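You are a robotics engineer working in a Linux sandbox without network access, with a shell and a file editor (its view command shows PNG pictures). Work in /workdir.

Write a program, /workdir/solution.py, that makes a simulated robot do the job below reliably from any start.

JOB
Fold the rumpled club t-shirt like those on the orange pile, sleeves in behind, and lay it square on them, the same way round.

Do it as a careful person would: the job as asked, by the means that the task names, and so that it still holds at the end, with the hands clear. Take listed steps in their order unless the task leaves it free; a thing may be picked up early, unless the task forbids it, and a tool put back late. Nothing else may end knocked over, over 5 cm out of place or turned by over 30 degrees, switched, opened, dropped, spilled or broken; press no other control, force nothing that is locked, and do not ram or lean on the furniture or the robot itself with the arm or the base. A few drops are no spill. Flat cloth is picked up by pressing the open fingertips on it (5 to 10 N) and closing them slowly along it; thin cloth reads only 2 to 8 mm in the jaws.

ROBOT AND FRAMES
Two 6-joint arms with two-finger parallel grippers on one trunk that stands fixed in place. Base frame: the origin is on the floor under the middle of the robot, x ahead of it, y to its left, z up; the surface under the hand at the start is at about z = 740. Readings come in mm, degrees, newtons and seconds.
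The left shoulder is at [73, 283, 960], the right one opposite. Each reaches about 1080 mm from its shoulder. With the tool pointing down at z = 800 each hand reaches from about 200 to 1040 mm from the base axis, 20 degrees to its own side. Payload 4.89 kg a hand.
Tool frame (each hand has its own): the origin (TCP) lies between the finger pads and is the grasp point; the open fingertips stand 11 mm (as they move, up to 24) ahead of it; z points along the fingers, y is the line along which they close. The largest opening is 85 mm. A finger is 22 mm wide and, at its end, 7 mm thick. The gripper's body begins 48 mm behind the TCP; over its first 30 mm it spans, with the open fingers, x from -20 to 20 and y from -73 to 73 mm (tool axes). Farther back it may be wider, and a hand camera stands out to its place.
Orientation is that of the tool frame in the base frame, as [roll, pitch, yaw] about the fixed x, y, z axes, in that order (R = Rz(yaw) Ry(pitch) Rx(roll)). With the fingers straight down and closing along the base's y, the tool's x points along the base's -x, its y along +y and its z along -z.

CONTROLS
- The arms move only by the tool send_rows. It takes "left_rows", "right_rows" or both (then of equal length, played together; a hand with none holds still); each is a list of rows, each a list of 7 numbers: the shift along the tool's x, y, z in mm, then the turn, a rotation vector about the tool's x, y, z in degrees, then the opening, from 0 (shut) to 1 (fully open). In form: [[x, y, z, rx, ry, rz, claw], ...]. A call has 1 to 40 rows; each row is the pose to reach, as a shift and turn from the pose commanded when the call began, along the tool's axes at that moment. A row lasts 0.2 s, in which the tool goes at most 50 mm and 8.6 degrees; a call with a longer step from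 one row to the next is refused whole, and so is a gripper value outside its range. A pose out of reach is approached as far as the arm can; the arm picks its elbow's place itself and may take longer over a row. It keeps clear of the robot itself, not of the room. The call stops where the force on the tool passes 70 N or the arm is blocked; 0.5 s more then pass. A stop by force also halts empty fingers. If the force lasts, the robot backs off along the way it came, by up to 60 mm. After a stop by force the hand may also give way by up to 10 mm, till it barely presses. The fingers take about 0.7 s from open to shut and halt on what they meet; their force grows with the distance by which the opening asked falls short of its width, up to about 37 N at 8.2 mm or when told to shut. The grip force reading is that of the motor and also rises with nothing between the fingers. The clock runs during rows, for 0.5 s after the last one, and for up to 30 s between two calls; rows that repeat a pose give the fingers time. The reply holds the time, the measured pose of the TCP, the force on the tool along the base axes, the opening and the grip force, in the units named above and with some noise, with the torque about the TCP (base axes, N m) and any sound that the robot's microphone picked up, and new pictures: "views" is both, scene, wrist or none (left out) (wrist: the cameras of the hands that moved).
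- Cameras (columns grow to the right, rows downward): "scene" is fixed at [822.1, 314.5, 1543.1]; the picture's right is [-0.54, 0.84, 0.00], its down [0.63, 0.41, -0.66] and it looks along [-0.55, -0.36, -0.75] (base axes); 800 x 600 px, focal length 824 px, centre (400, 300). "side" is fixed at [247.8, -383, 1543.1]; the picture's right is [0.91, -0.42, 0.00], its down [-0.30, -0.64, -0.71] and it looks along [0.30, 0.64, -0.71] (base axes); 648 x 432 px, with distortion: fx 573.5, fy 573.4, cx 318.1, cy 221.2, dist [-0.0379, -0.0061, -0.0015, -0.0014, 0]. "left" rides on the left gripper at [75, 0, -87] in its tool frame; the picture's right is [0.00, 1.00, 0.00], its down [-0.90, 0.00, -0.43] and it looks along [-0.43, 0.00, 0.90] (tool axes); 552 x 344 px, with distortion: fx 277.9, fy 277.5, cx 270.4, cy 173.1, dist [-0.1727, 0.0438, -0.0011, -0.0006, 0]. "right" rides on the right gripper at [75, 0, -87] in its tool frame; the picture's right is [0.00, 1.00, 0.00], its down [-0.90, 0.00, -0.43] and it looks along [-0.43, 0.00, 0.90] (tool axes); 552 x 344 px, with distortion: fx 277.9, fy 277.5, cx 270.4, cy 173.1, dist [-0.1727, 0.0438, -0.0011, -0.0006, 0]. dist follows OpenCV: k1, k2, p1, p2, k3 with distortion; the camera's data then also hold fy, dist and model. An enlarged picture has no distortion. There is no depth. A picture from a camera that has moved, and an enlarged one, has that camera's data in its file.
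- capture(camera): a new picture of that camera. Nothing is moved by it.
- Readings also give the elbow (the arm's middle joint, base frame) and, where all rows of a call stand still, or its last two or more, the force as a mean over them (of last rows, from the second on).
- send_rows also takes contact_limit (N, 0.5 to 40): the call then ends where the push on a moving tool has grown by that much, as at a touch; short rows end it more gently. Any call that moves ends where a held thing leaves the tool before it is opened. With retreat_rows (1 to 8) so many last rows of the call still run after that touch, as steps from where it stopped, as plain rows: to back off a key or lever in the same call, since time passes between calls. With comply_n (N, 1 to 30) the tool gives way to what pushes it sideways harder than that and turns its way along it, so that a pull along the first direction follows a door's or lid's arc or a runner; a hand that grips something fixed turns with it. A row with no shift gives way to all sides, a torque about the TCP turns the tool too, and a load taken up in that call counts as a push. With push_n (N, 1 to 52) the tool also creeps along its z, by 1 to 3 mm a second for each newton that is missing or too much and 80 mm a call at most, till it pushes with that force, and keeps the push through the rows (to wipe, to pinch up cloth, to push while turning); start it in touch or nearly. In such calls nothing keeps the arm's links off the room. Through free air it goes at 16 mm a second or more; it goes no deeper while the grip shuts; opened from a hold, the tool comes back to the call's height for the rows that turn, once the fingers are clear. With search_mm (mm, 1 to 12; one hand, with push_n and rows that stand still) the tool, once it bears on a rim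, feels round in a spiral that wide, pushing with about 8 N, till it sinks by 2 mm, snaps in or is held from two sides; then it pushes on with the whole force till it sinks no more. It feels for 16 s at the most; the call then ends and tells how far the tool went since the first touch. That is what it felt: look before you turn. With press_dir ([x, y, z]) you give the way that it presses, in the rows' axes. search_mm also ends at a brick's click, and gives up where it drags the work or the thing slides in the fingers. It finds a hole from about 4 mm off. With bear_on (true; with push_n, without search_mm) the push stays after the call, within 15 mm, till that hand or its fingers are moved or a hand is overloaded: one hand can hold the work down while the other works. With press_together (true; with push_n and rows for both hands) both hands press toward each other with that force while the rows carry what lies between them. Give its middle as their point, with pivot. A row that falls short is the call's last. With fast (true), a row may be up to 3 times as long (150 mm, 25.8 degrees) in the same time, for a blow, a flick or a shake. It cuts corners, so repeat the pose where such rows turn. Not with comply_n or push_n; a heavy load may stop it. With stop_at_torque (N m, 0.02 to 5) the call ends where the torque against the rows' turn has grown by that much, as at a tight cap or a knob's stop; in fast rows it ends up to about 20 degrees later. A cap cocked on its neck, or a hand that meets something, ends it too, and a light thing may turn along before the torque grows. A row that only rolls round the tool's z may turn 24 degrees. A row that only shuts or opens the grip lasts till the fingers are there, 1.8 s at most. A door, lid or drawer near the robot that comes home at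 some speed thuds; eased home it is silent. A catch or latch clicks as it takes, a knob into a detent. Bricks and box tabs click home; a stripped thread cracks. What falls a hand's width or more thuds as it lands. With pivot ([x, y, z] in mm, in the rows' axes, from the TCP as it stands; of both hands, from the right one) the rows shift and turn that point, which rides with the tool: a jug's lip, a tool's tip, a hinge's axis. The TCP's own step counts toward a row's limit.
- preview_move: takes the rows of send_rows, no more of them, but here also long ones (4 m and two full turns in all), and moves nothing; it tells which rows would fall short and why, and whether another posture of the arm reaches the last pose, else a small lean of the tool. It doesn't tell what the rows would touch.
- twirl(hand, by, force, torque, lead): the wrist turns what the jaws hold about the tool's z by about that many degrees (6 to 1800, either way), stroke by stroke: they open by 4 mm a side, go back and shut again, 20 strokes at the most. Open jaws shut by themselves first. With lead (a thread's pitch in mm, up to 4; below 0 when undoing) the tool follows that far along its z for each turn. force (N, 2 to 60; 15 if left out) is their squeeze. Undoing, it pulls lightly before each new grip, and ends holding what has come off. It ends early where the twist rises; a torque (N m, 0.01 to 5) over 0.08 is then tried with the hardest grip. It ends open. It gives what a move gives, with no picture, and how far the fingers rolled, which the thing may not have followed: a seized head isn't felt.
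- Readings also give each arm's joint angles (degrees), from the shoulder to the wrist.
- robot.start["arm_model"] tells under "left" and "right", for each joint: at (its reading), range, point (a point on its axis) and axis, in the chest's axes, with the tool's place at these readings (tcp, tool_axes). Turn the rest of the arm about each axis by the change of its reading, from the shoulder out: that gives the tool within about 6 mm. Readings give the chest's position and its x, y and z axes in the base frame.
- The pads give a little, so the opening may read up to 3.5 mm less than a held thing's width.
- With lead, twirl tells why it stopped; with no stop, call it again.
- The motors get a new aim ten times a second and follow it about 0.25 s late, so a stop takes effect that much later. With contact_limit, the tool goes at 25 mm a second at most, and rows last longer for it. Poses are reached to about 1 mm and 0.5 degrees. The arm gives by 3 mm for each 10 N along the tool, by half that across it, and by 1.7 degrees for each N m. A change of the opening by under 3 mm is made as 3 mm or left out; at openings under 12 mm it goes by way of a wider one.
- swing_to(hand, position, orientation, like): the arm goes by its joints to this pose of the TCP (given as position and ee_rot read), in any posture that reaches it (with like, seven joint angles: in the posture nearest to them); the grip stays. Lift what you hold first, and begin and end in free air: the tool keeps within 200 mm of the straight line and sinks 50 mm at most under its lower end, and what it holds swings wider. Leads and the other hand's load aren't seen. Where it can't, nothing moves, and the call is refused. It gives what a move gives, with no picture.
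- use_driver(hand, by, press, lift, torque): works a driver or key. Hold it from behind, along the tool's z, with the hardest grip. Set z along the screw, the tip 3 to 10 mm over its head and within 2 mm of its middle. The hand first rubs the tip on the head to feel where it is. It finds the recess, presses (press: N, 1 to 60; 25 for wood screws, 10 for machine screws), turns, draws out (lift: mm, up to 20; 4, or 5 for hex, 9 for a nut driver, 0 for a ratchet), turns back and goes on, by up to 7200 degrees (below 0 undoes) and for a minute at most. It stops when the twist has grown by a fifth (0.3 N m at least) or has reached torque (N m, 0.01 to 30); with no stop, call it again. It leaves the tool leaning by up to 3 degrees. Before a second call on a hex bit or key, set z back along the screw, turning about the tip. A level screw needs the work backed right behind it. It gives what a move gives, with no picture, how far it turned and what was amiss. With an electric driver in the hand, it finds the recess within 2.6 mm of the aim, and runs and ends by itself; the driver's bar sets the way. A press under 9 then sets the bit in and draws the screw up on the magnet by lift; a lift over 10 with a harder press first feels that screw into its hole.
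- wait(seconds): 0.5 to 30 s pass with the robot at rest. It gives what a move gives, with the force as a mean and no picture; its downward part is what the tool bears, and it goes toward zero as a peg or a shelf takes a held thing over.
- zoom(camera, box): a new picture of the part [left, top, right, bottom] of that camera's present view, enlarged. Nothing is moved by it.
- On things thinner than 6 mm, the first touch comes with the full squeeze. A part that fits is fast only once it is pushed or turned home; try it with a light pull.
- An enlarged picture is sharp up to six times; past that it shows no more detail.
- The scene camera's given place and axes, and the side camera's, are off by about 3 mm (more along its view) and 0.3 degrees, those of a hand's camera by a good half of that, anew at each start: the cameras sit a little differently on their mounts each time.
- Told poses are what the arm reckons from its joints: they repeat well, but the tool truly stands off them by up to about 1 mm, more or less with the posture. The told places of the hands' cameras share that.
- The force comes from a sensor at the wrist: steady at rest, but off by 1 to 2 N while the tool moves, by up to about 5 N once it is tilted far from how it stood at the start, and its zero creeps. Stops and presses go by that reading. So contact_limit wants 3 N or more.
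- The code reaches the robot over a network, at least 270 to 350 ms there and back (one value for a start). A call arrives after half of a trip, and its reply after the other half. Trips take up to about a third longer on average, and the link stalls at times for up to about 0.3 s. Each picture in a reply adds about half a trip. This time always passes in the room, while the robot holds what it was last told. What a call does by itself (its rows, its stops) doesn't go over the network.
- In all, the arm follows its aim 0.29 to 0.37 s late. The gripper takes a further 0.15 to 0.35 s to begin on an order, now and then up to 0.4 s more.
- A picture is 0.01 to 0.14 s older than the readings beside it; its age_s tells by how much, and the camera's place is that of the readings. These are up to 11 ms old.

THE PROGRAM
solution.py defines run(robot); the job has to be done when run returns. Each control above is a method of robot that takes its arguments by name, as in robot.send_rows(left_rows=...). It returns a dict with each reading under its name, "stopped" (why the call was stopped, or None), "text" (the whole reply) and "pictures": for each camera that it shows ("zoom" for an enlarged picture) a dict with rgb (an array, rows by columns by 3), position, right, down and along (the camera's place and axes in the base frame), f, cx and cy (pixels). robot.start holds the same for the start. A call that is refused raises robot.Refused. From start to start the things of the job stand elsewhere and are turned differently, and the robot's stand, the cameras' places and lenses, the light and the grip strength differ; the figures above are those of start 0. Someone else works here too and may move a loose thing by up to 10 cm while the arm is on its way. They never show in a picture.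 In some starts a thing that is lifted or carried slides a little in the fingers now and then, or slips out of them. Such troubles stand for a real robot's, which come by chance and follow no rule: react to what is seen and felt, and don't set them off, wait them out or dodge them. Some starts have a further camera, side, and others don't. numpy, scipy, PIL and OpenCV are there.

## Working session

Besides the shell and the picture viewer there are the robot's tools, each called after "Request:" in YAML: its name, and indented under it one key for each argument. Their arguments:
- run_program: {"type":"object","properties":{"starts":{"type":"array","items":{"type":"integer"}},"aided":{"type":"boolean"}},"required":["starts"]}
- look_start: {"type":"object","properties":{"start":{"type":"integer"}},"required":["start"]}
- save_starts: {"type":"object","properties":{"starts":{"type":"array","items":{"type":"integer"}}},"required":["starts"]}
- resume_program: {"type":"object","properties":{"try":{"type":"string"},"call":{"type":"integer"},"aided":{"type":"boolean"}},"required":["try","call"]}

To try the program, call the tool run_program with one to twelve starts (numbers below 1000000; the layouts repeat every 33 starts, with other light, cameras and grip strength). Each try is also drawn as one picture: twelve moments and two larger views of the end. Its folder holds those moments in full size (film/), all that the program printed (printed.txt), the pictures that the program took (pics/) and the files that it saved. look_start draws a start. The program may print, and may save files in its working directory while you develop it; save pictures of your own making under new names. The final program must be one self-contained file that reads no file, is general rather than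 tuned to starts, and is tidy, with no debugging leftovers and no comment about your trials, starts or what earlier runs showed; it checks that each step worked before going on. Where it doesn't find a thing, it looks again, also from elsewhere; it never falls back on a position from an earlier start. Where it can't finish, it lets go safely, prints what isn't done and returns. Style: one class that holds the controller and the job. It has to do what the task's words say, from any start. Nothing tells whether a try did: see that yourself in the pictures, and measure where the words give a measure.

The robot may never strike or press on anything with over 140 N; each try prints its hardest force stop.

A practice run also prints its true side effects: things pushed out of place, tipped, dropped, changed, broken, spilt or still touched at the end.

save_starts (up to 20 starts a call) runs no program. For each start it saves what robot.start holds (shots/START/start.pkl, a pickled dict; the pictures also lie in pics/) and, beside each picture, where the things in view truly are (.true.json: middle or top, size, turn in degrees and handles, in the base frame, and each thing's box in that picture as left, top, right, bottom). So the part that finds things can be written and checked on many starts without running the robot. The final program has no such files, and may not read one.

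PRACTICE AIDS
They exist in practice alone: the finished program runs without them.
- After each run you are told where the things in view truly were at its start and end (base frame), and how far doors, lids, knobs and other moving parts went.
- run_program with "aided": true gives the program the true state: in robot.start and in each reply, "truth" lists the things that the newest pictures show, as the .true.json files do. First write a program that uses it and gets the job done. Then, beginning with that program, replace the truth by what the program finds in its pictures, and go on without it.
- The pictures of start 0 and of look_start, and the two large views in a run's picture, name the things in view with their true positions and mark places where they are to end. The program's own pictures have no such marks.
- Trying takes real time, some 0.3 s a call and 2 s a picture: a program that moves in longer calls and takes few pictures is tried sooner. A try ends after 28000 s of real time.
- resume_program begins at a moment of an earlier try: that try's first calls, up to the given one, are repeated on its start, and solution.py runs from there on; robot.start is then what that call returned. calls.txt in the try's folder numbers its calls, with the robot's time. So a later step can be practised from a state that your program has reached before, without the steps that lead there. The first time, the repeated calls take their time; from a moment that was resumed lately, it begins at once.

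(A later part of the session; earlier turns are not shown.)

View /workdir/pics/m_right.png

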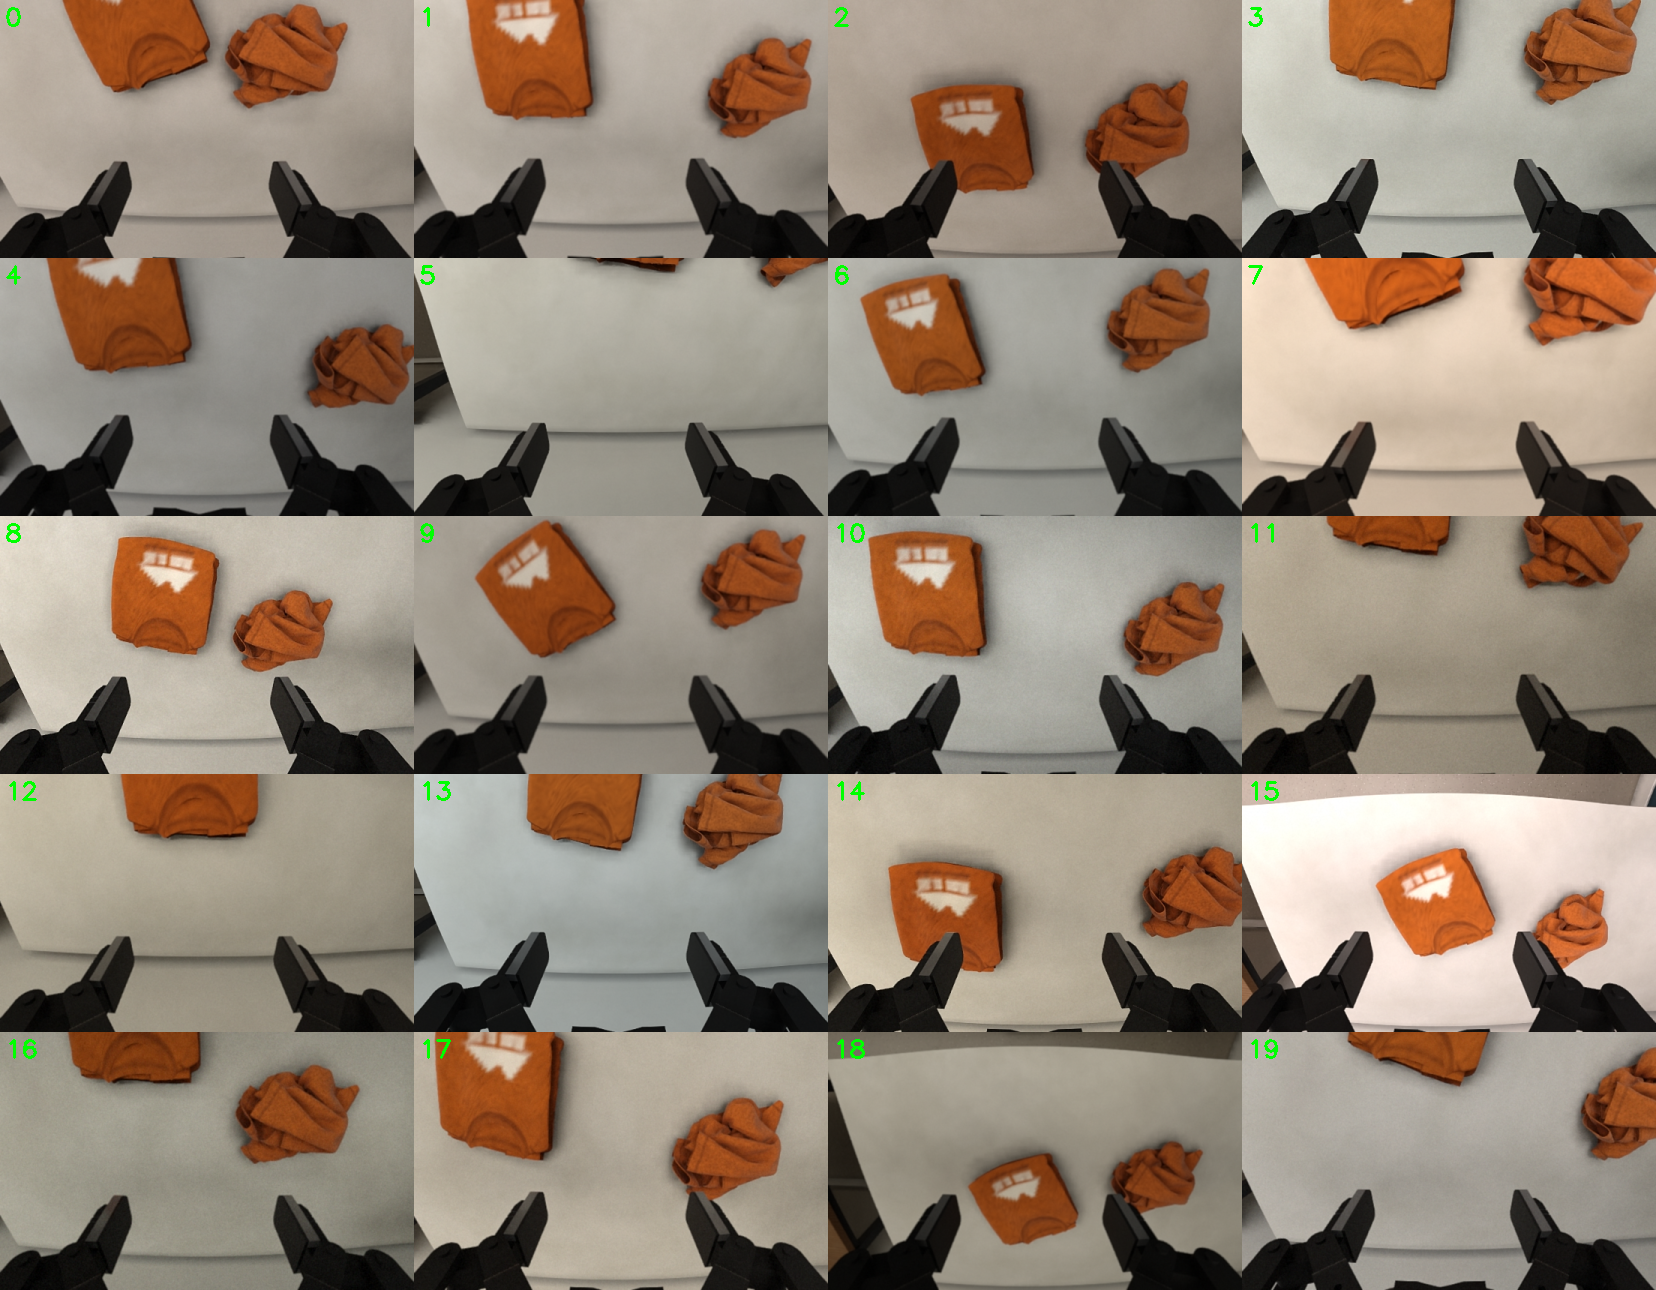

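```bash
mkdir -p /workdir/dev; cd /workdir; cat > dev/util.py <<'EOF'
import numpy as np, cv2, json, pickle, glob, os
def load_pic(path):
    d=json.load(open(path.replace('.png','.json')))
    d={k:(np.array(v,float) if isinstance(v,list) else v) for k,v in d.items()}
    d['rgb']=cv2.imread(path)[:,:,::-1].copy()
    return d
def project(p,P):
    P=np.asarray(P,float)-p['position']
    z=P@p['along']; zz=np.where(z>1,z,np.nan)
    x=P@p['right']/zz; y=P@p['down']/zz
    if p.get('dist') is not None:
        k1,k2,p1,p2,k3=p['dist']; r2=x*x+y*y
        r2=np.where(r2<2.2,r2,np.nan)
        g=1+k1*r2+k2*r2*r2+k3*r2**3
        x,y=x*g+2*p1*x*y+p2*(r2+2*x*x), y*g+p1*(r2+2*y*y)+2*p2*x*y
    return np.stack([p['f']*x+p['cx'],p.get('fy',p['f'])*y+p['cy']],-1)
def ortho(p,z=740,xr=(0,1200),yr=(-900,1000),res=2.0):
    xs=np.arange(xr[1],xr[0],-res); ys=np.arange(yr[1],yr[0],-res)
    X,Y=np.meshgrid(xs,ys,indexing='ij')
    uv=np.nan_to_num(project(p,np.stack([X,Y,np.full_like(X,z)],-1)),nan=-10).astype(np.float32)
    return cv2.remap(p['rgb'],uv[...,0],uv[...,1],cv2.INTER_LINEAR)
def grid(im,xr=(0,1200),yr=(-900,1000),res=2.0,step=100):
    im=im.copy()
    for x in range(int(np.ceil(xr[0]/step))*step,xr[1]+1,step):
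        r=int((xr[1]-x)/res); cv2.line(im,(0,r),(8,r),(0,255,0),1); cv2.putText(im,str(x),(10,r+4),0,0.35,(0,255,0),1)
        for y in range(int(np.ceil(yr[0]/step))*step,yr[1]+1,step):
            cv2.circle(im,(int((yr[1]-y)/res),r),1,(0,160,255),-1)
    for y in range(int(np.ceil(yr[0]/step))*step,yr[1]+1,step):
        c=int((yr[1]-y)/res); cv2.putText(im,str(y),(c-12,im.shape[0]-4),0,0.33,(0,255,0),1)
    return im
def save(path,rgb): cv2.imwrite(path,np.ascontiguousarray(rgb[:,:,::-1]))
def montage(ims,cols,labels=None):
    h=max(i.shape[0] for i in ims); w=max(i.shape[1] for i in ims)
    rows=(len(ims)+cols-1)//cols
    out=np.zeros((rows*h,cols*w,3),np.uint8)
    for k,im in enumerate(ims):
        r,c=divmod(k,cols); im=np.ascontiguousarray(im).copy()
        if labels is not None: cv2.putText(im,str(labels[k]),(4,16),0,0.5,(0,255,0),1,cv2.LINE_AA)
        out[r*h:r*h+im.shape[0],c*w:c*w+im.shape[1]]=im
    return out
EOF
cd dev; python3 -c "
from util import *
ims=[];lab=[]
for i in (0,3,11,15,18):
    s=pickle.load(open(f'../shots/{i}/start.pkl','rb'))
    P=s['pictures']
    ims.append(grid(np.maximum(ortho(P['left'],res=3.5),ortho(P['right'],res=3.5)),res=3.5));lab.append(f'{i} hands')
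    for c in ('scene','side'):
        ims.append(grid(ortho(P[c],res=3.5),res=3.5));lab.append(f'{i} {c}')
save('../pics/o.png',montage(ims,3,lab))
for i in range(20):
    s=pickle.load(open(f'../shots/{i}/start.pkl','rb'))
    print(i,s['pictures']['side']['position'],s['pictures']['side']['along'],s['pictures']['scene']['position'],s['pictures']['scene']['along'],s['pictures']['left']['f'],s['pictures']['left']['rgb'].shape)
"
```

```text
0 [ 247.8 -383.  1543.1] [ 0.2971  0.6422 -0.7066] [ 822.1  314.5 1543.1] [-0.551  -0.3576 -0.754 ] 277.9 (344, 552, 3)
1 [ 795.9 -364.8 1487.3] [-0.4244  0.5647 -0.7078] [ 178.9  616.  1367.5] [ 0.3954 -0.7609 -0.5144] 277.9 (344, 552, 3)
2 [ 943.2 -486.7 1654.1] [-0.3853  0.6437 -0.6612] [ 880.5  666.7 1374.3] [-0.5126 -0.6274 -0.5862] 277.9 (344, 552, 3)
3 [ 118.6 -452.3 1546.4] [ 0.3642  0.6009 -0.7115] [ 217.1  320.8 1546.4] [ 0.3952 -0.5418 -0.7418] 277.9 (344, 552, 3)
4 [ 166.5  576.2 1330.9] [ 0.5324 -0.7055 -0.4677] [ 801.1  415.1 1508.7] [-0.3359 -0.5201 -0.7853] 277.9 (344, 552, 3)
5 [ 230.4 -259.7 1731.1] [ 0.3469  0.1431 -0.9269] [ 199.3  431.1 1534.4] [ 0.2681 -0.7096 -0.6516] 277.9 (344, 552, 3)
6 [ 171.3 -296.9 1561.2] [ 0.4292  0.455  -0.7802] [ 822.2   16.6 1561.2] [-0.5776  0.0847 -0.8119] 277.9 (344, 552, 3)
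7 [ 142.8  463.6 1551.8] [ 0.3326 -0.6458 -0.6872] [ 756.1  536.8 1470.1] [-0.4023 -0.6044 -0.6876] 277.9 (344, 552, 3)
8 [ 243.9  536.5 1315.7] [ 0.3215 -0.8315 -0.453 ] [ 874.4  118.3 1495.8] [-0.5762 -0.2391 -0.7816] 277.9 (344, 552, 3)
9 [ 730.4 -415.5 1370.2] [-0.4155  0.739  -0.5303] [ 799.2  676.2 1413.3] [-0.4442 -0.6842 -0.5785] 277.9 (344, 552, 3)
10 [ 893.  -150.6 1401.4] [-0.597   0.479  -0.6435] [ 829.1  578.7 1401.4] [-0.4805 -0.5355 -0.6945] 277.9 (344, 552, 3)
11 [ 831.4  373.3 1454.3] [-0.3958 -0.6316 -0.6667] [ 276.3 -695.1 1332.6] [ 0.3262  0.8249 -0.4617] 277.9 (344, 552, 3)
12 [ 360.6 -483.4 1591. ] [ 0.038  0.717 -0.696] [ 201.1  418.5 1590. ] [ 0.4123 -0.5218 -0.7468] 277.9 (344, 552, 3)
13 [ 811.1  445.7 1446.2] [-0.3862 -0.6399 -0.6644] [ 824.5 -357.6 1483.8] [-0.4451  0.5476 -0.7086] 277.9 (344, 552, 3)
14 [ 694.2 -260.7 1515.6] [-0.2332  0.4898 -0.8401] [ 872.9  340.8 1515.6] [-0.5308 -0.2919 -0.7956] 277.9 (344, 552, 3)
15 [ 871.4  743.3 1442.8] [-0.4382 -0.608  -0.6621] [ 802.2 -341.6 1404.7] [-0.278   0.7887 -0.5484] 277.9 (344, 552, 3)
16 [ 731.5 -287.1 1583. ] [-0.4246  0.3873 -0.8184] [ 809.6  351.1 1583. ] [-0.4482 -0.456  -0.7689] 277.9 (344, 552, 3)
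17 [ 899.3  572.7 1412.5] [-0.5311 -0.5735 -0.6237] [ 889.7 -247.  1417.1] [-0.4905  0.5507 -0.6754] 277.9 (344, 552, 3)
18 [ 781.  -185.9 1459.4] [-0.4048  0.6596 -0.6333] [ 856.6  672.2 1500.7] [-0.5097 -0.4551 -0.7302] 277.9 (344, 552, 3)
19 [ 270.4  452.  1535.2] [ 0.2368 -0.6793 -0.6947] [ 828.2 -417.  1535.2] [-0.462   0.5103 -0.7254] 277.9 (344, 552, 3)
```

View /workdir/pics/o.png

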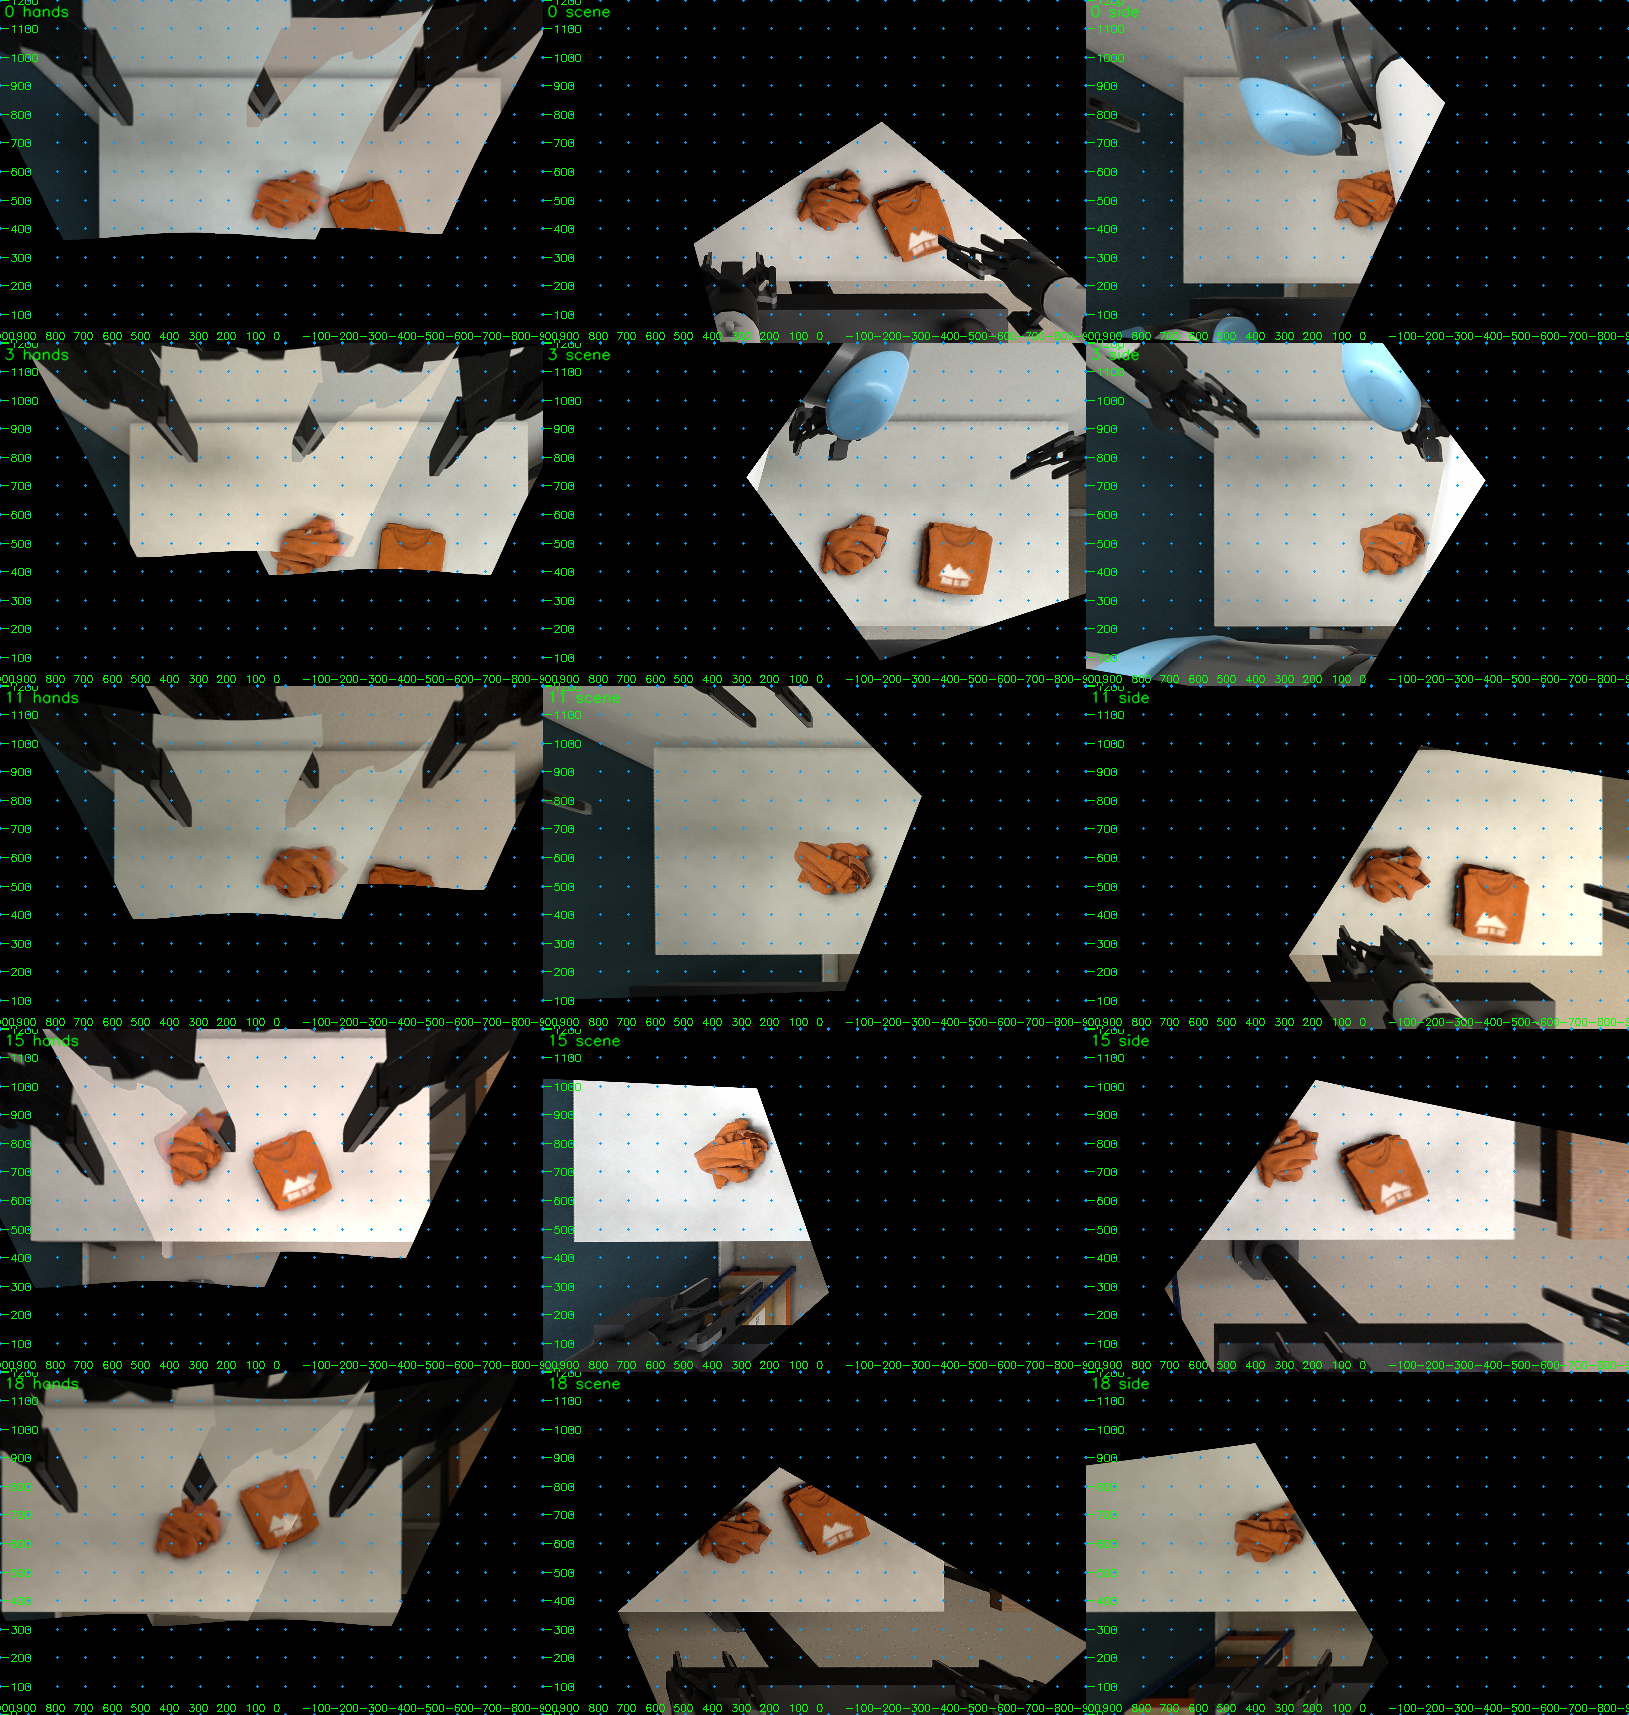

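```bash
cd /workdir; which gcc g++ cc clang tcc rustc go; python3 --version; python3 -c "
import importlib
for m in ('numba','torch','sklearn','skimage','matplotlib','mujoco','jax'):
    try: importlib.import_module(m); print(m,'yes')
    except Exception as e: print(m,'no')
"
cat > dev/base0.py <<'EOF'
import time
import numpy as np, cv2
from scipy.spatial.transform import Rotation as Rot, Slerp
HANDS=('left','right')
def down(yaw=0.,pitch=0.,roll=0.):
    """Tool pointing down, turned by yaw; pitch>0 leans the fingers toward +x."""
    return Rot.from_euler('z',yaw,degrees=True)*Rot.from_euler('y',-pitch,degrees=True)*Rot.from_euler('x',roll,degrees=True)*Rot.from_euler('xyz',[180,0,180],degrees=True)
class B:
    def __init__(s,robot):
        s.r=robot; s.last=robot.start; s.claw={h:(1.0 if robot.start[h+'_width']>40 else 0.0) for h in HANDS}; s.t0=time.time()
    def pos(s,h): return np.array(s.last[h+'_position'],float)
    def rot(s,h): return Rot.from_euler('xyz',s.last[h+'_ee_rot'],degrees=True)
    def log(s,tag=''):
        l=s.last
        print(f"[{tag}] t={l['t']:.1f} wall={time.time()-s.t0:.0f} stop={l['stopped']}",*[f"{h[0]}: {l[h+'_position']} F{l[h+'_force']} w{l[h+'_width']} g{l[h+'_gripper_force']}" for h in HANDS],flush=True)
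    def send(s,paths,tag='',**kw):
        n=len(next(iter(paths.values())))
        for a in range(0,n,40):
            rows={}
            for h,path in paths.items():
                p0,R0=s.pos(h),s.rot(h).inv()
                rows[h+'_rows']=[[*map(float,R0.apply(np.asarray(p)-p0)),*map(float,(R0*R).as_rotvec(degrees=True)),float(c)] for p,R,c in path[a:a+40]]
                s.claw[h]=path[a:a+40][-1][2]
            s.last=s.r.send_rows(**rows,**kw); s.log(tag)
            if s.last['stopped']: break
        return s.last
    def move(s,tag='',step=45,turn=8,nmin=1,hold=0,kw={},**goal):
        """goal: hand=(p,R,claw) or list of these"""
        goal={h:(g if isinstance(g,list) else [g]) for h,g in goal.items()}
        cur={h:(s.pos(h),s.rot(h),s.claw[h]) for h in goal}
        paths={h:[] for h in goal}
        for k in range(max(map(len,goal.values()))):
            nxt={}
            for h,g in goal.items():
                p,R,c=g[min(k,len(g)-1)]
                nxt[h]=(cur[h][0] if p is None else np.asarray(p,float),cur[h][1] if R is None else R,cur[h][2] if c is None else c)
            n=max(nmin,*[int(np.ceil(max(np.linalg.norm(nxt[h][0]-cur[h][0])/step,np.degrees((cur[h][1].inv()*nxt[h][1]).magnitude())/turn))) for h in goal])
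            for h in goal:
                rv=(cur[h][1].inv()*nxt[h][1]).as_rotvec()
                for i in range(1,n+1):
                    u=i/n
                    paths[h].append((cur[h][0]*(1-u)+nxt[h][0]*u,cur[h][1]*Rot.from_rotvec(rv*u),cur[h][2]*(1-u)+nxt[h][2]*u))
            cur=nxt
        for h in goal: paths[h]+=[paths[h][-1]]*hold
        return s.send(paths,tag,**kw)
    def cap(s,c):
        r=s.r.capture(camera=c); print('cap',c,f'wall={time.time()-s.t0:.0f}',r.get('t'),r.get('truth'),flush=True); return r['pictures'][c]
EOF
cat > dev/e1.py <<'EOF'
def run(robot):
    b=B(robot)
    print(robot.start.get('truth'))
    b.move('survey',left=([560,300,1300],down(0,-20),1),right=([500,-270,1100],down(0,-25),1))
    b.cap('left'); b.cap('right')
    r=robot.zoom(camera='right',box=[150,20,400,220]); print(r.keys(),{k:(v if k!='rgb' else v.shape) for k,v in r['pictures']['zoom'].items()})
    r=robot.zoom(camera='scene',box=[40,220,300,440])
    r=robot.zoom(camera='scene',box=[180,370,450,570])
    b.move('over',left=([490,10,900],down(0),1),right=([450,-450,1150],down(0),1))
    b.cap('left')
    b.move('down',left=([490,10,775],down(0),1),step=25)
    b.move('close',left=(None,None,0),nmin=5,hold=2)
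    b.move('lift',left=([520,200,1400],down(0),0),right=([520,-350,1100],down(0),1),step=40,hold=2)
    print(b.last['text'])
    b.cap('scene'); b.cap('side'); b.cap('left')
EOF
cat dev/base0.py dev/e1.py > solution.py
```

```text
Python 3.13.15
numba no
torch no
sklearn no
skimage no
matplotlib no
mujoco yes
jax no
which: no gcc in (/usr/local/sbin:/usr/local/bin:/usr/sbin:/usr/bin:/sbin:/bin)
which: no g++ in (/usr/local/sbin:/usr/local/bin:/usr/sbin:/usr/bin:/sbin:/bin)
which: no cc in (/usr/local/sbin:/usr/local/bin:/usr/sbin:/usr/bin:/sbin:/bin)
which: no clang in (/usr/local/sbin:/usr/local/bin:/usr/sbin:/usr/bin:/sbin:/bin)
which: no tcc in (/usr/local/sbin:/usr/local/bin:/usr/sbin:/usr/bin:/sbin:/bin)
which: no rustc in (/usr/local/sbin:/usr/local/bin:/usr/sbin:/usr/bin:/sbin:/bin)
which: no go in (/usr/local/sbin:/usr/local/bin:/usr/sbin:/usr/bin:/sbin:/bin)
```

Request:
run_program:
  starts: [0]
  aided: true

```text
start 0: the program ran to its end; ended at 23 s after 14 calls; force stops 0; side effects: club tee is still touched; picture: runs/002_start0/film.png
truly, at the start (base frame, mm): orange t-shirt middle [500.0, -5.0, 770.0], its own corners (two of the hem, then the upper outer ends) [[428.0, 30.0, 742.0], [484.0, -31.0, 745.0], [472.0, -87.0, 741.0], [463.0, 93.0, 741.0]], the middle of its top edge [592.0, -48.0, 749.0], 17% lying open; folded orange t-shirt middle [430.0, -277.0, 771.0], turned -68.0 degrees; folded orange t-shirt middle [438.0, -266.0, 750.0], turned -71.0 degrees
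truly, at the end (base frame, mm): orange t-shirt middle [529.0, 198.0, 1327.0], its own corners (two of the hem, then the upper outer ends) [[469.0, 212.0, 1296.0], [510.0, 188.0, 1325.0], [562.0, 143.0, 1203.0], [482.0, 211.0, 1197.0]], the middle of its top edge [578.0, 189.0, 1205.0], 11% lying open; folded orange t-shirt middle [430.0, -277.0, 771.0], turned -68.0 degrees; folded orange t-shirt middle [438.0, -266.0, 750.0], turned -71.0 degrees
0.4]
right_mean force: [-0.14, -0.27, 0.56]
right_torque: [0.03, -0.06, 0.0]
right_width: 85.3
right_gripper_force: 0.1
right_joint angles: [-8.1, -6.2, 0.0, 102.1, 96.2, 89.9, -8.5]
right_elbow: [16.1, -407.0, 1383.1]
left joints allow a turn about the tool's z of: [180.0, -160.0]
right joints allow a turn about the tool's z of: [180.0, -160.0]
chest position: [-0.0, 0.0, 959.9]
chest axes: [[1.0, 0.0, 0.0], [0.0, 1.0, 0.0], [0.0, 0.0, 1.0]]
cap scene wall=239 None [{'name': 'orange t-shirt', 'centre': [529.0, 198.0, 1327.0], 'corners': [[437.0, 168.0, 1328.0], [572.0, 124.0, 1292.0], [605.0, 253.0, 1260.0], [441.0, 234.0, 1272.0]], 'top_z': 1420.0, 'own_corners': [[469.0, 212.0, 1296.0], [510.0, 188.0, 1324.0], [562.0, 142.0, 1203.0], [483.0, 211.0, 1197.0]], 'lies_open': 0.11, 'neck': [578.0, 187.0, 1205.0]}, {'name': 'folded orange t-shirt', 'centre': [430.0, -277.0, 771.0], 'size': [215.0, 244.0, 21.0], 'yaw': -68.0, 'tilt': 0, 'foot_top_z': [761.0, 781.0]}, {'name': 'folded orange t-shirt', 'centre': [438.0, -266.0, 750.0], 'size': [215.0, 244.0, 21.0], 'yaw': -71.0, 'tilt': 0, 'foot_top_z': [738.0, 762.0]}]
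cap side wall=247 None [{'name': 'orange t-shirt', 'centre': [529.0, 198.0, 1327.0], 'corners': [[437.0, 167.0, 1328.0], [569.0, 123.0, 1299.0], [604.0, 254.0, 1260.0], [441.0, 234.0, 1272.0]], 'top_z': 1420.0, 'own_corners': [[469.0, 212.0, 1296.0], [510.0, 188.0, 1324.0], [562.0, 142.0, 1203.0], [482.0, 211.0, 1197.0]], 'lies_open': 0.11, 'neck': [577.0, 188.0, 1205.0]}, {'name': 'folded orange t-shirt', 'centre': [430.0, -277.0, 771.0], 'size': [215.0, 244.0, 21.0], 'yaw': -68.0, 'tilt': 0, 'foot_top_z': [761.0, 781.0]}, {'name': 'folded orange t-shirt', 'centre': [438.0, -266.0, 750.0], 'size': [215.0, 244.0, 21.0], 'yaw': -71.0, 'tilt': 0, 'foot_top_z': [738.0, 762.0]}]
cap left wall=255 None [{'name': 'orange t-shirt', 'centre': [529.0, 198.0, 1327.0], 'corners': [[437.0, 167.0, 1328.0], [570.0, 124.0, 1299.0], [602.0, 256.0, 1260.0], [441.0, 233.0, 1272.0]], 'top_z': 1420.0, 'own_corners': [[469.0, 212.0, 1296.0], [510.0, 188.0, 1324.0], [562.0, 143.0, 1203.0], [482.0, 212.0, 1197.0]], 'lies_open': 0.11, 'neck': [577.0, 189.0, 1205.0]}, {'name': 'folded orange t-shirt', 'centre': [430.0, -277.0, 771.0], 'size': [215.0, 244.0, 21.0], 'yaw': -68.0, 'tilt': 0, 'foot_top_z': [761.0, 781.0]}, {'name': 'folded orange t-shirt', 'centre': [438.0, -266.0, 750.0], 'size': [215.0, 244.0, 21.0], 'yaw': -71.0, 'tilt': 0, 'foot_top_z': [738.0, 762.0]}]
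```

View /workdir/runs/002_start0/film.png

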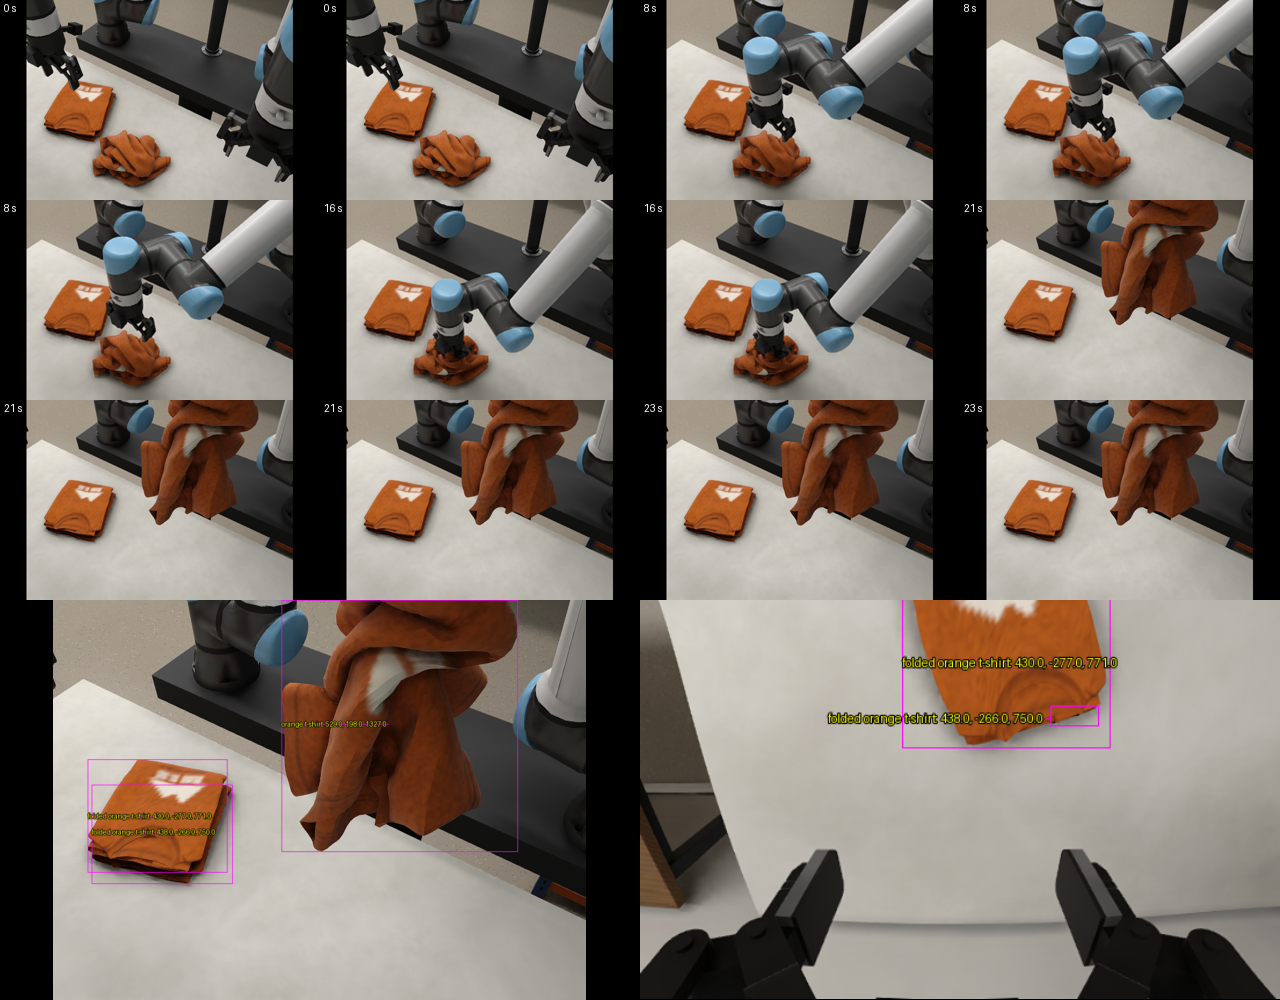

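```bash
cd /workdir/dev; python3 -c "
from util import *
R='../runs/002_start0/pics/'
for n in ('004_zoom','005_zoom','006_zoom','002_left','003_right','009_left'):
    p=load_pic(R+n+'.png'); print(n,{k:(v if k!='rgb' else v.shape) for k,v in p.items()})
save('../pics/a.png',montage([load_pic(R+n+'.png')['rgb'] for n in ('005_zoom','006_zoom','002_left','003_right','009_left','016_left')],2))
"
```

```text
004_zoom {'position': array([ 469.5, -269.7, 1211.2]), 'right': array([0.0011, 1.    , 0.0057]), 'down': array([ 1.    , -0.0011,  0.0097]), 'along': array([ 0.0097,  0.0057, -0.9999]), 'f': 442.5, 'cx': 266.9, 'cy': 268.1, 'age_s': 0.021, 'rgb': (347, 552, 3)}
005_zoom {'position': array([ 822.1,  314.5, 1543.1]), 'right': array([-0.5445,  0.8388,  0.    ]), 'down': array([ 0.6324,  0.4105, -0.6569]), 'along': array([-0.551 , -0.3576, -0.754 ]), 'f': 2247.9, 'cx': 1027.3, 'cy': 218.2, 'age_s': 0.035, 'rgb': (600, 800, 3)}
006_zoom {'position': array([ 822.1,  314.5, 1543.1]), 'right': array([-0.5445,  0.8388,  0.    ]), 'down': array([ 0.6324,  0.4105, -0.6569]), 'along': array([-0.551 , -0.3576, -0.754 ]), 'f': 2442.2, 'cx': 651.9, 'cy': -203.7, 'age_s': 0.031, 'rgb': (600, 800, 3)}
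002_left {'position': array([ 518.9,  300.3, 1408.1]), 'right': array([1.3e-03, 1.0e+00, 2.0e-04]), 'down': array([ 0.9949, -0.0013,  0.1008]), 'along': array([ 1.008e-01,  1.000e-04, -9.949e-01]), 'f': 277.9, 'cx': 270.4, 'cy': 173.1, 'fy': 277.5, 'dist': array([-0.1727,  0.0438, -0.0011, -0.0006,  0.    ]), 'model': 'radial', 'age_s': 0.016, 'rgb': (344, 552, 3)}
003_right {'position': array([ 469.5, -269.7, 1211.2]), 'right': array([0.001 , 1.    , 0.0056]), 'down': array([ 1.    , -0.001 ,  0.0097]), 'along': array([ 0.0097,  0.0056, -0.9999]), 'f': 277.9, 'cx': 270.4, 'cy': 173.1, 'fy': 277.5, 'dist': array([-0.1727,  0.0438, -0.0011, -0.0006,  0.    ]), 'model': 'radial', 'age_s': 0.044, 'rgb': (344, 552, 3)}
009_left {'position': array([412.2,   9.1, 990.3]), 'right': array([-0.0051,  1.    ,  0.0036]), 'down': array([0.9081, 0.0031, 0.419 ]), 'along': array([ 0.419 ,  0.0055, -0.908 ]), 'f': 277.9, 'cx': 270.4, 'cy': 173.1, 'fy': 277.5, 'dist': array([-0.1727,  0.0438, -0.0011, -0.0006,  0.    ]), 'model': 'radial', 'age_s': 0.035, 'rgb': (344, 552, 3)}
```

View /workdir/pics/a.png

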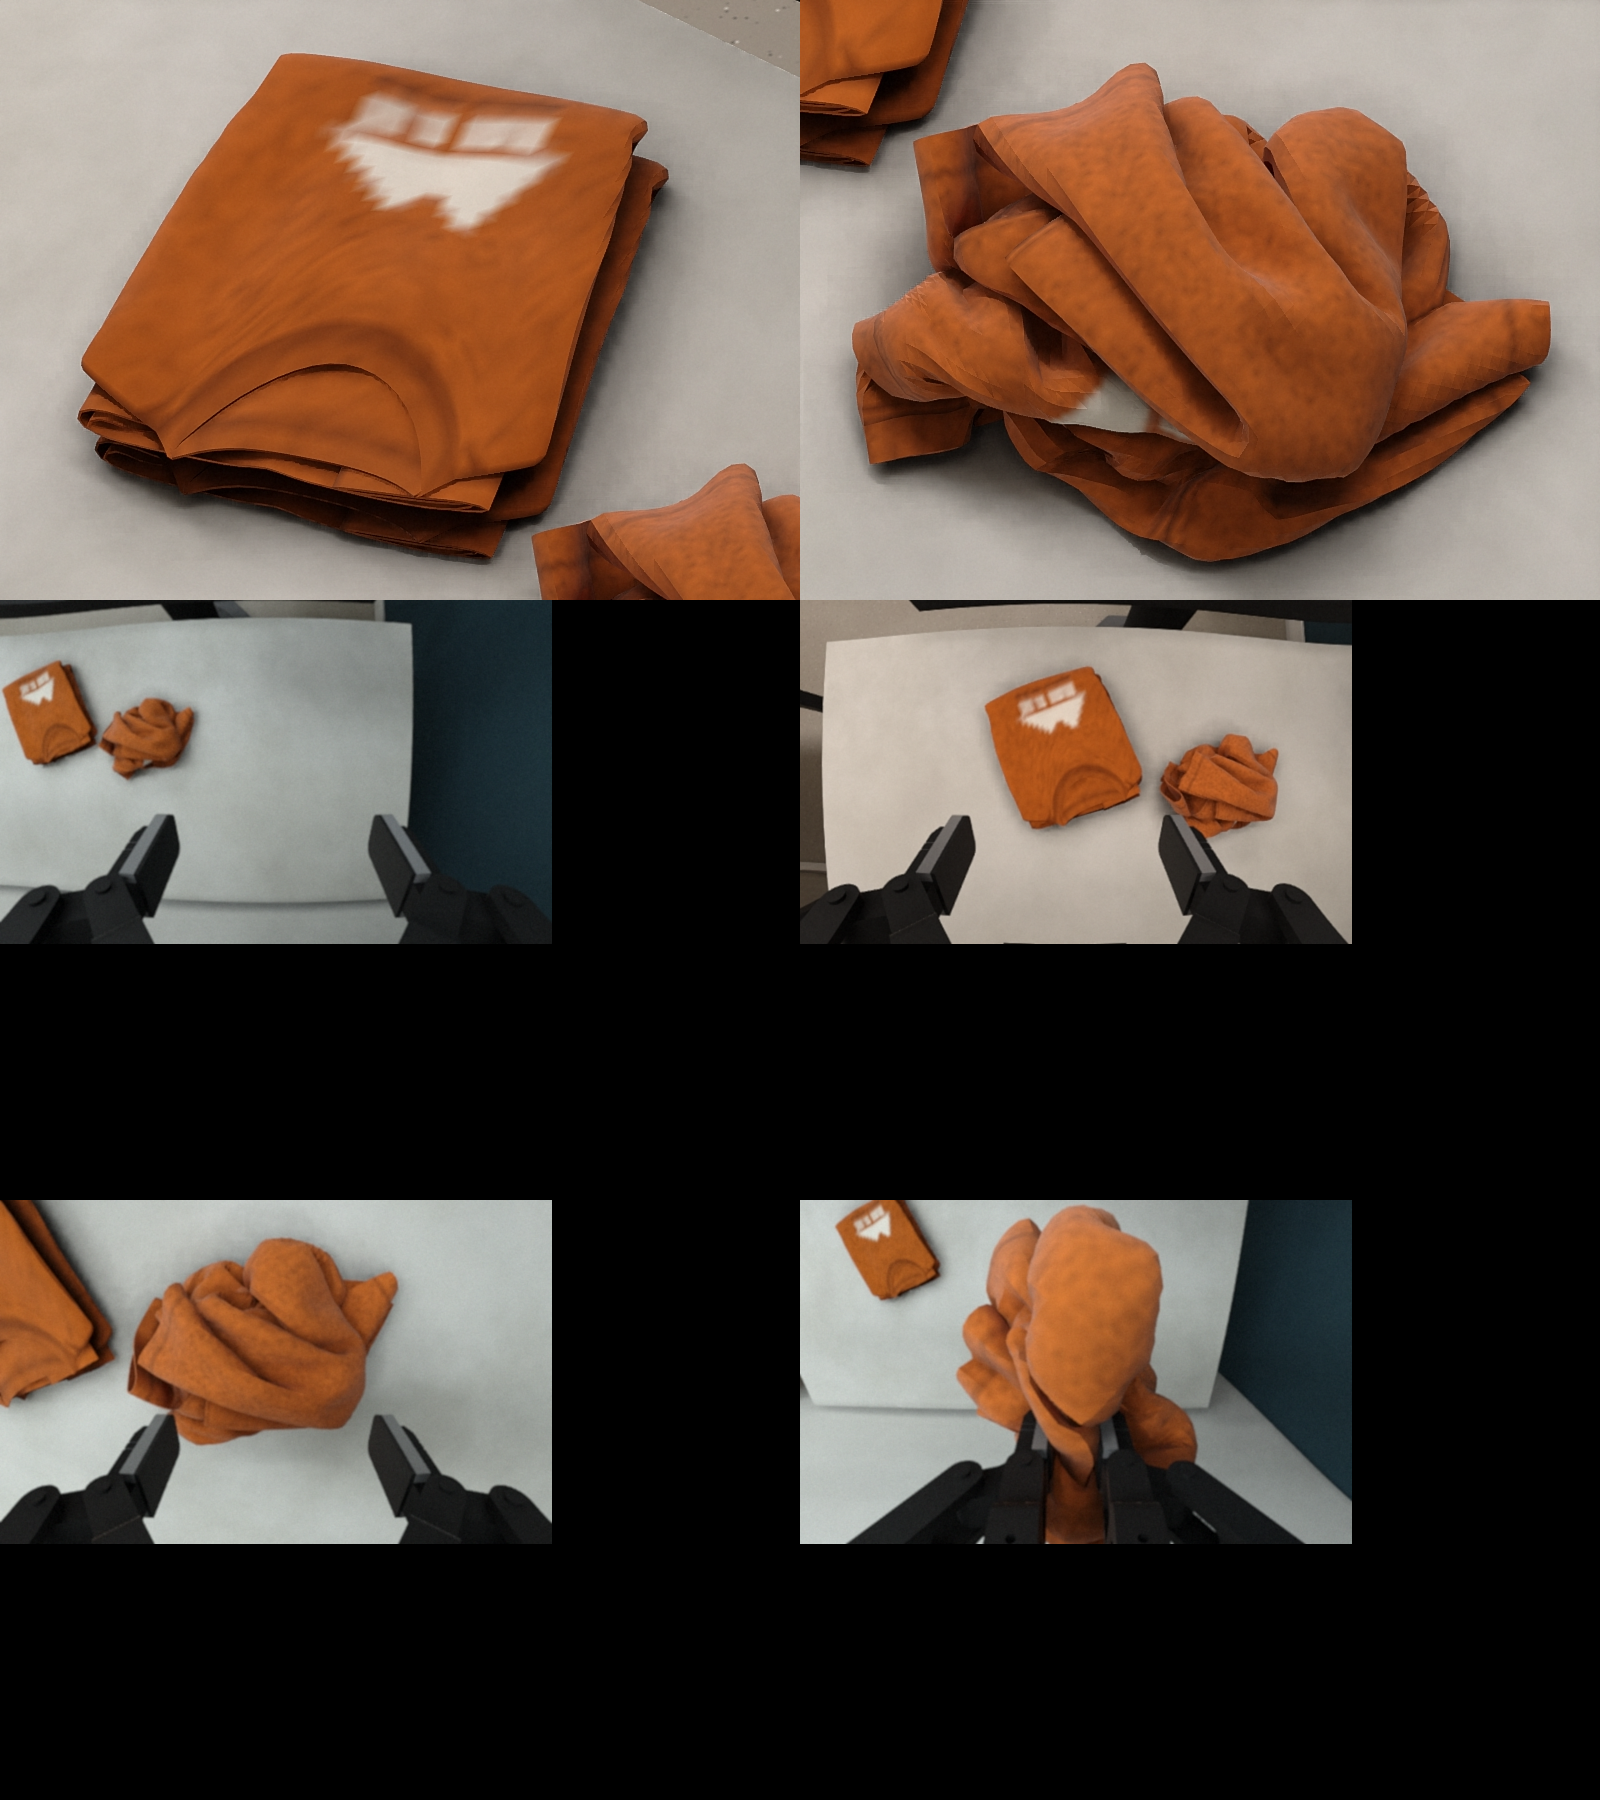

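```bash
cd /workdir/dev; cat > tab.py <<'EOF'
from util import *
from scipy.ndimage import gaussian_filter1d as gf
T={}
for i in range(20):
    s=pickle.load(open(f'../shots/{i}/start.pkl','rb'))
    p=s['pictures']['left']; y0=int(s['left_position'][1])
    o=ortho(p,xr=(500,1300),yr=(y0-30,y0+30),res=2).astype(float).mean((1,2))
    g=np.diff(gf(o,1.5)); g[o[:-1]<40]=0; g[o[1:]<40]=0
    xs=1300-2*np.arange(len(g)); g[(xs>1230)|(xs<850)]=0
    far=xs[np.argmax(g)]
    o=ortho(p,xr=(570,620),yr=(y0,1200),res=2).astype(float)[...,0].mean(0)
    g=np.diff(gf(o,1.5)); g[o[:-1]<3]=0
    ys=1200-2*np.arange(len(g)); left=ys[np.argmax(g)]
    th={}
    for f in glob.glob(f'../shots/{i}/pics/*.true.json'):
        for t in json.load(open(f))['things']: th[(t['name'],t['centre'][2])]=t
    pile=th[('folded orange t-shirt',771.0)]; heap=th[('orange t-shirt',770.0)]
    a=np.radians(pile['yaw']); ext=abs(np.sin(a))*108+abs(np.cos(a))*122
    print(i,'near',far-720,'far',far,'left',left,'pile',pile['centre'][:2],pile['yaw'],'pile left',round(pile['centre'][1]+ext+10),'free',round(left-pile['centre'][1]-ext-10),'pile rel',pile['centre'][0]-far+720,pile['centre'][1]-left+700,'heap rel',heap['centre'][0]-far+720,heap['centre'][1]-left+700)
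    T[i]=dict(near=int(far-720),left=int(left),pile=pile['centre'][:2],yaw=pile['yaw'],heap=heap['centre'][:2],key=s['left_position'])
json.dump(T,open('layouts.json','w'))
EOF
python3 tab.py
```

```text
0 near 482 far 1202 left 656 pile [430.0, -277.0] -68.0 pile left -121 free 777 pile rel -52.0 -233.0 heap rel 18.0 39.0
1 near 444 far 1164 left 650 pile [477.0, -376.0] -89.0 pile left -256 free 906 pile rel 33.0 -326.0 heap rel 90.0 118.0
2 near 396 far 1116 left 804 pile [682.0, -155.0] -85.0 pile left -27 free 831 pile rel 286.0 -259.0 heap rel 269.0 62.0
3 near 450 far 1170 left 548 pile [437.0, -427.0] -98.0 pile left -293 free 841 pile rel -13.0 -275.0 heap rel 36.0 70.0
4 near 414 far 1134 left 650 pile [527.0, -395.0] -82.0 pile left -261 free 911 pile rel 113.0 -345.0 heap rel 231.0 108.0
5 near 450 far 1170 left 600 pile [442.0, -366.0] -94.0 pile left -240 free 840 pile rel -8.0 -266.0 heap rel 21.0 58.0
6 near 332 far 1052 left 648 pile [550.0, -370.0] -80.0 pile left -232 free 880 pile rel 218.0 -318.0 heap rel 178.0 159.0
7 near 400 far 1120 left 648 pile [457.0, -344.0] -68.0 pile left -188 free 836 pile rel 57.0 -292.0 heap rel 118.0 42.0
8 near 340 far 1060 left 598 pile [530.0, -318.0] -100.0 pile left -180 free 778 pile rel 190.0 -216.0 heap rel 267.0 47.0
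9 near 384 far 1104 left 748 pile [559.0, -252.0] -58.0 pile left -86 free 834 pile rel 175.0 -300.0 heap rel 139.0 121.0
10 near 332 far 1052 left 848 pile [566.0, -214.0] -93.0 pile left -90 free 938 pile rel 234.0 -362.0 heap rel 298.0 130.0
11 near 362 far 1082 left 602 pile [450.0, -385.0] -97.0 pile left -253 free 855 pile rel 88.0 -287.0 heap rel 190.0 46.0
12 near 206 far 926 left 652 pile [541.0, -295.0] -88.0 pile left -173 free 825 pile rel 335.0 -247.0 heap rel 223.0 115.0
13 near 386 far 1106 left 648 pile [437.0, -286.0] -100.0 pile left -148 free 796 pile rel 51.0 -234.0 heap rel 109.0 69.0
14 near 322 far 1042 left 748 pile [671.0, -288.0] -95.0 pile left -160 free 908 pile rel 349.0 -336.0 heap rel 292.0 144.0
15 near 334 far 1054 left 896 pile [696.0, -17.0] -66.0 pile left 141 free 755 pile rel 362.0 -213.0 heap rel 437.0 117.0
16 near 480 far 1200 left 650 pile [361.0, -287.0] -90.0 pile left -169 free 819 pile rel -119.0 -237.0 heap rel 62.0 42.0
17 near 410 far 1130 left 756 pile [504.0, -303.0] -103.0 pile left -160 free 916 pile rel 94.0 -359.0 heap rel 210.0 58.0
18 near 408 far 1128 left 996 pile [704.0, 29.0] -66.0 pile left 187 free 809 pile rel 296.0 -267.0 heap rel 232.0 44.0
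19 near 382 far 1102 left 596 pile [445.0, -349.0] -107.0 pile left -200 free 796 pile rel 63.0 -245.0 heap rel 226.0 139.0
```

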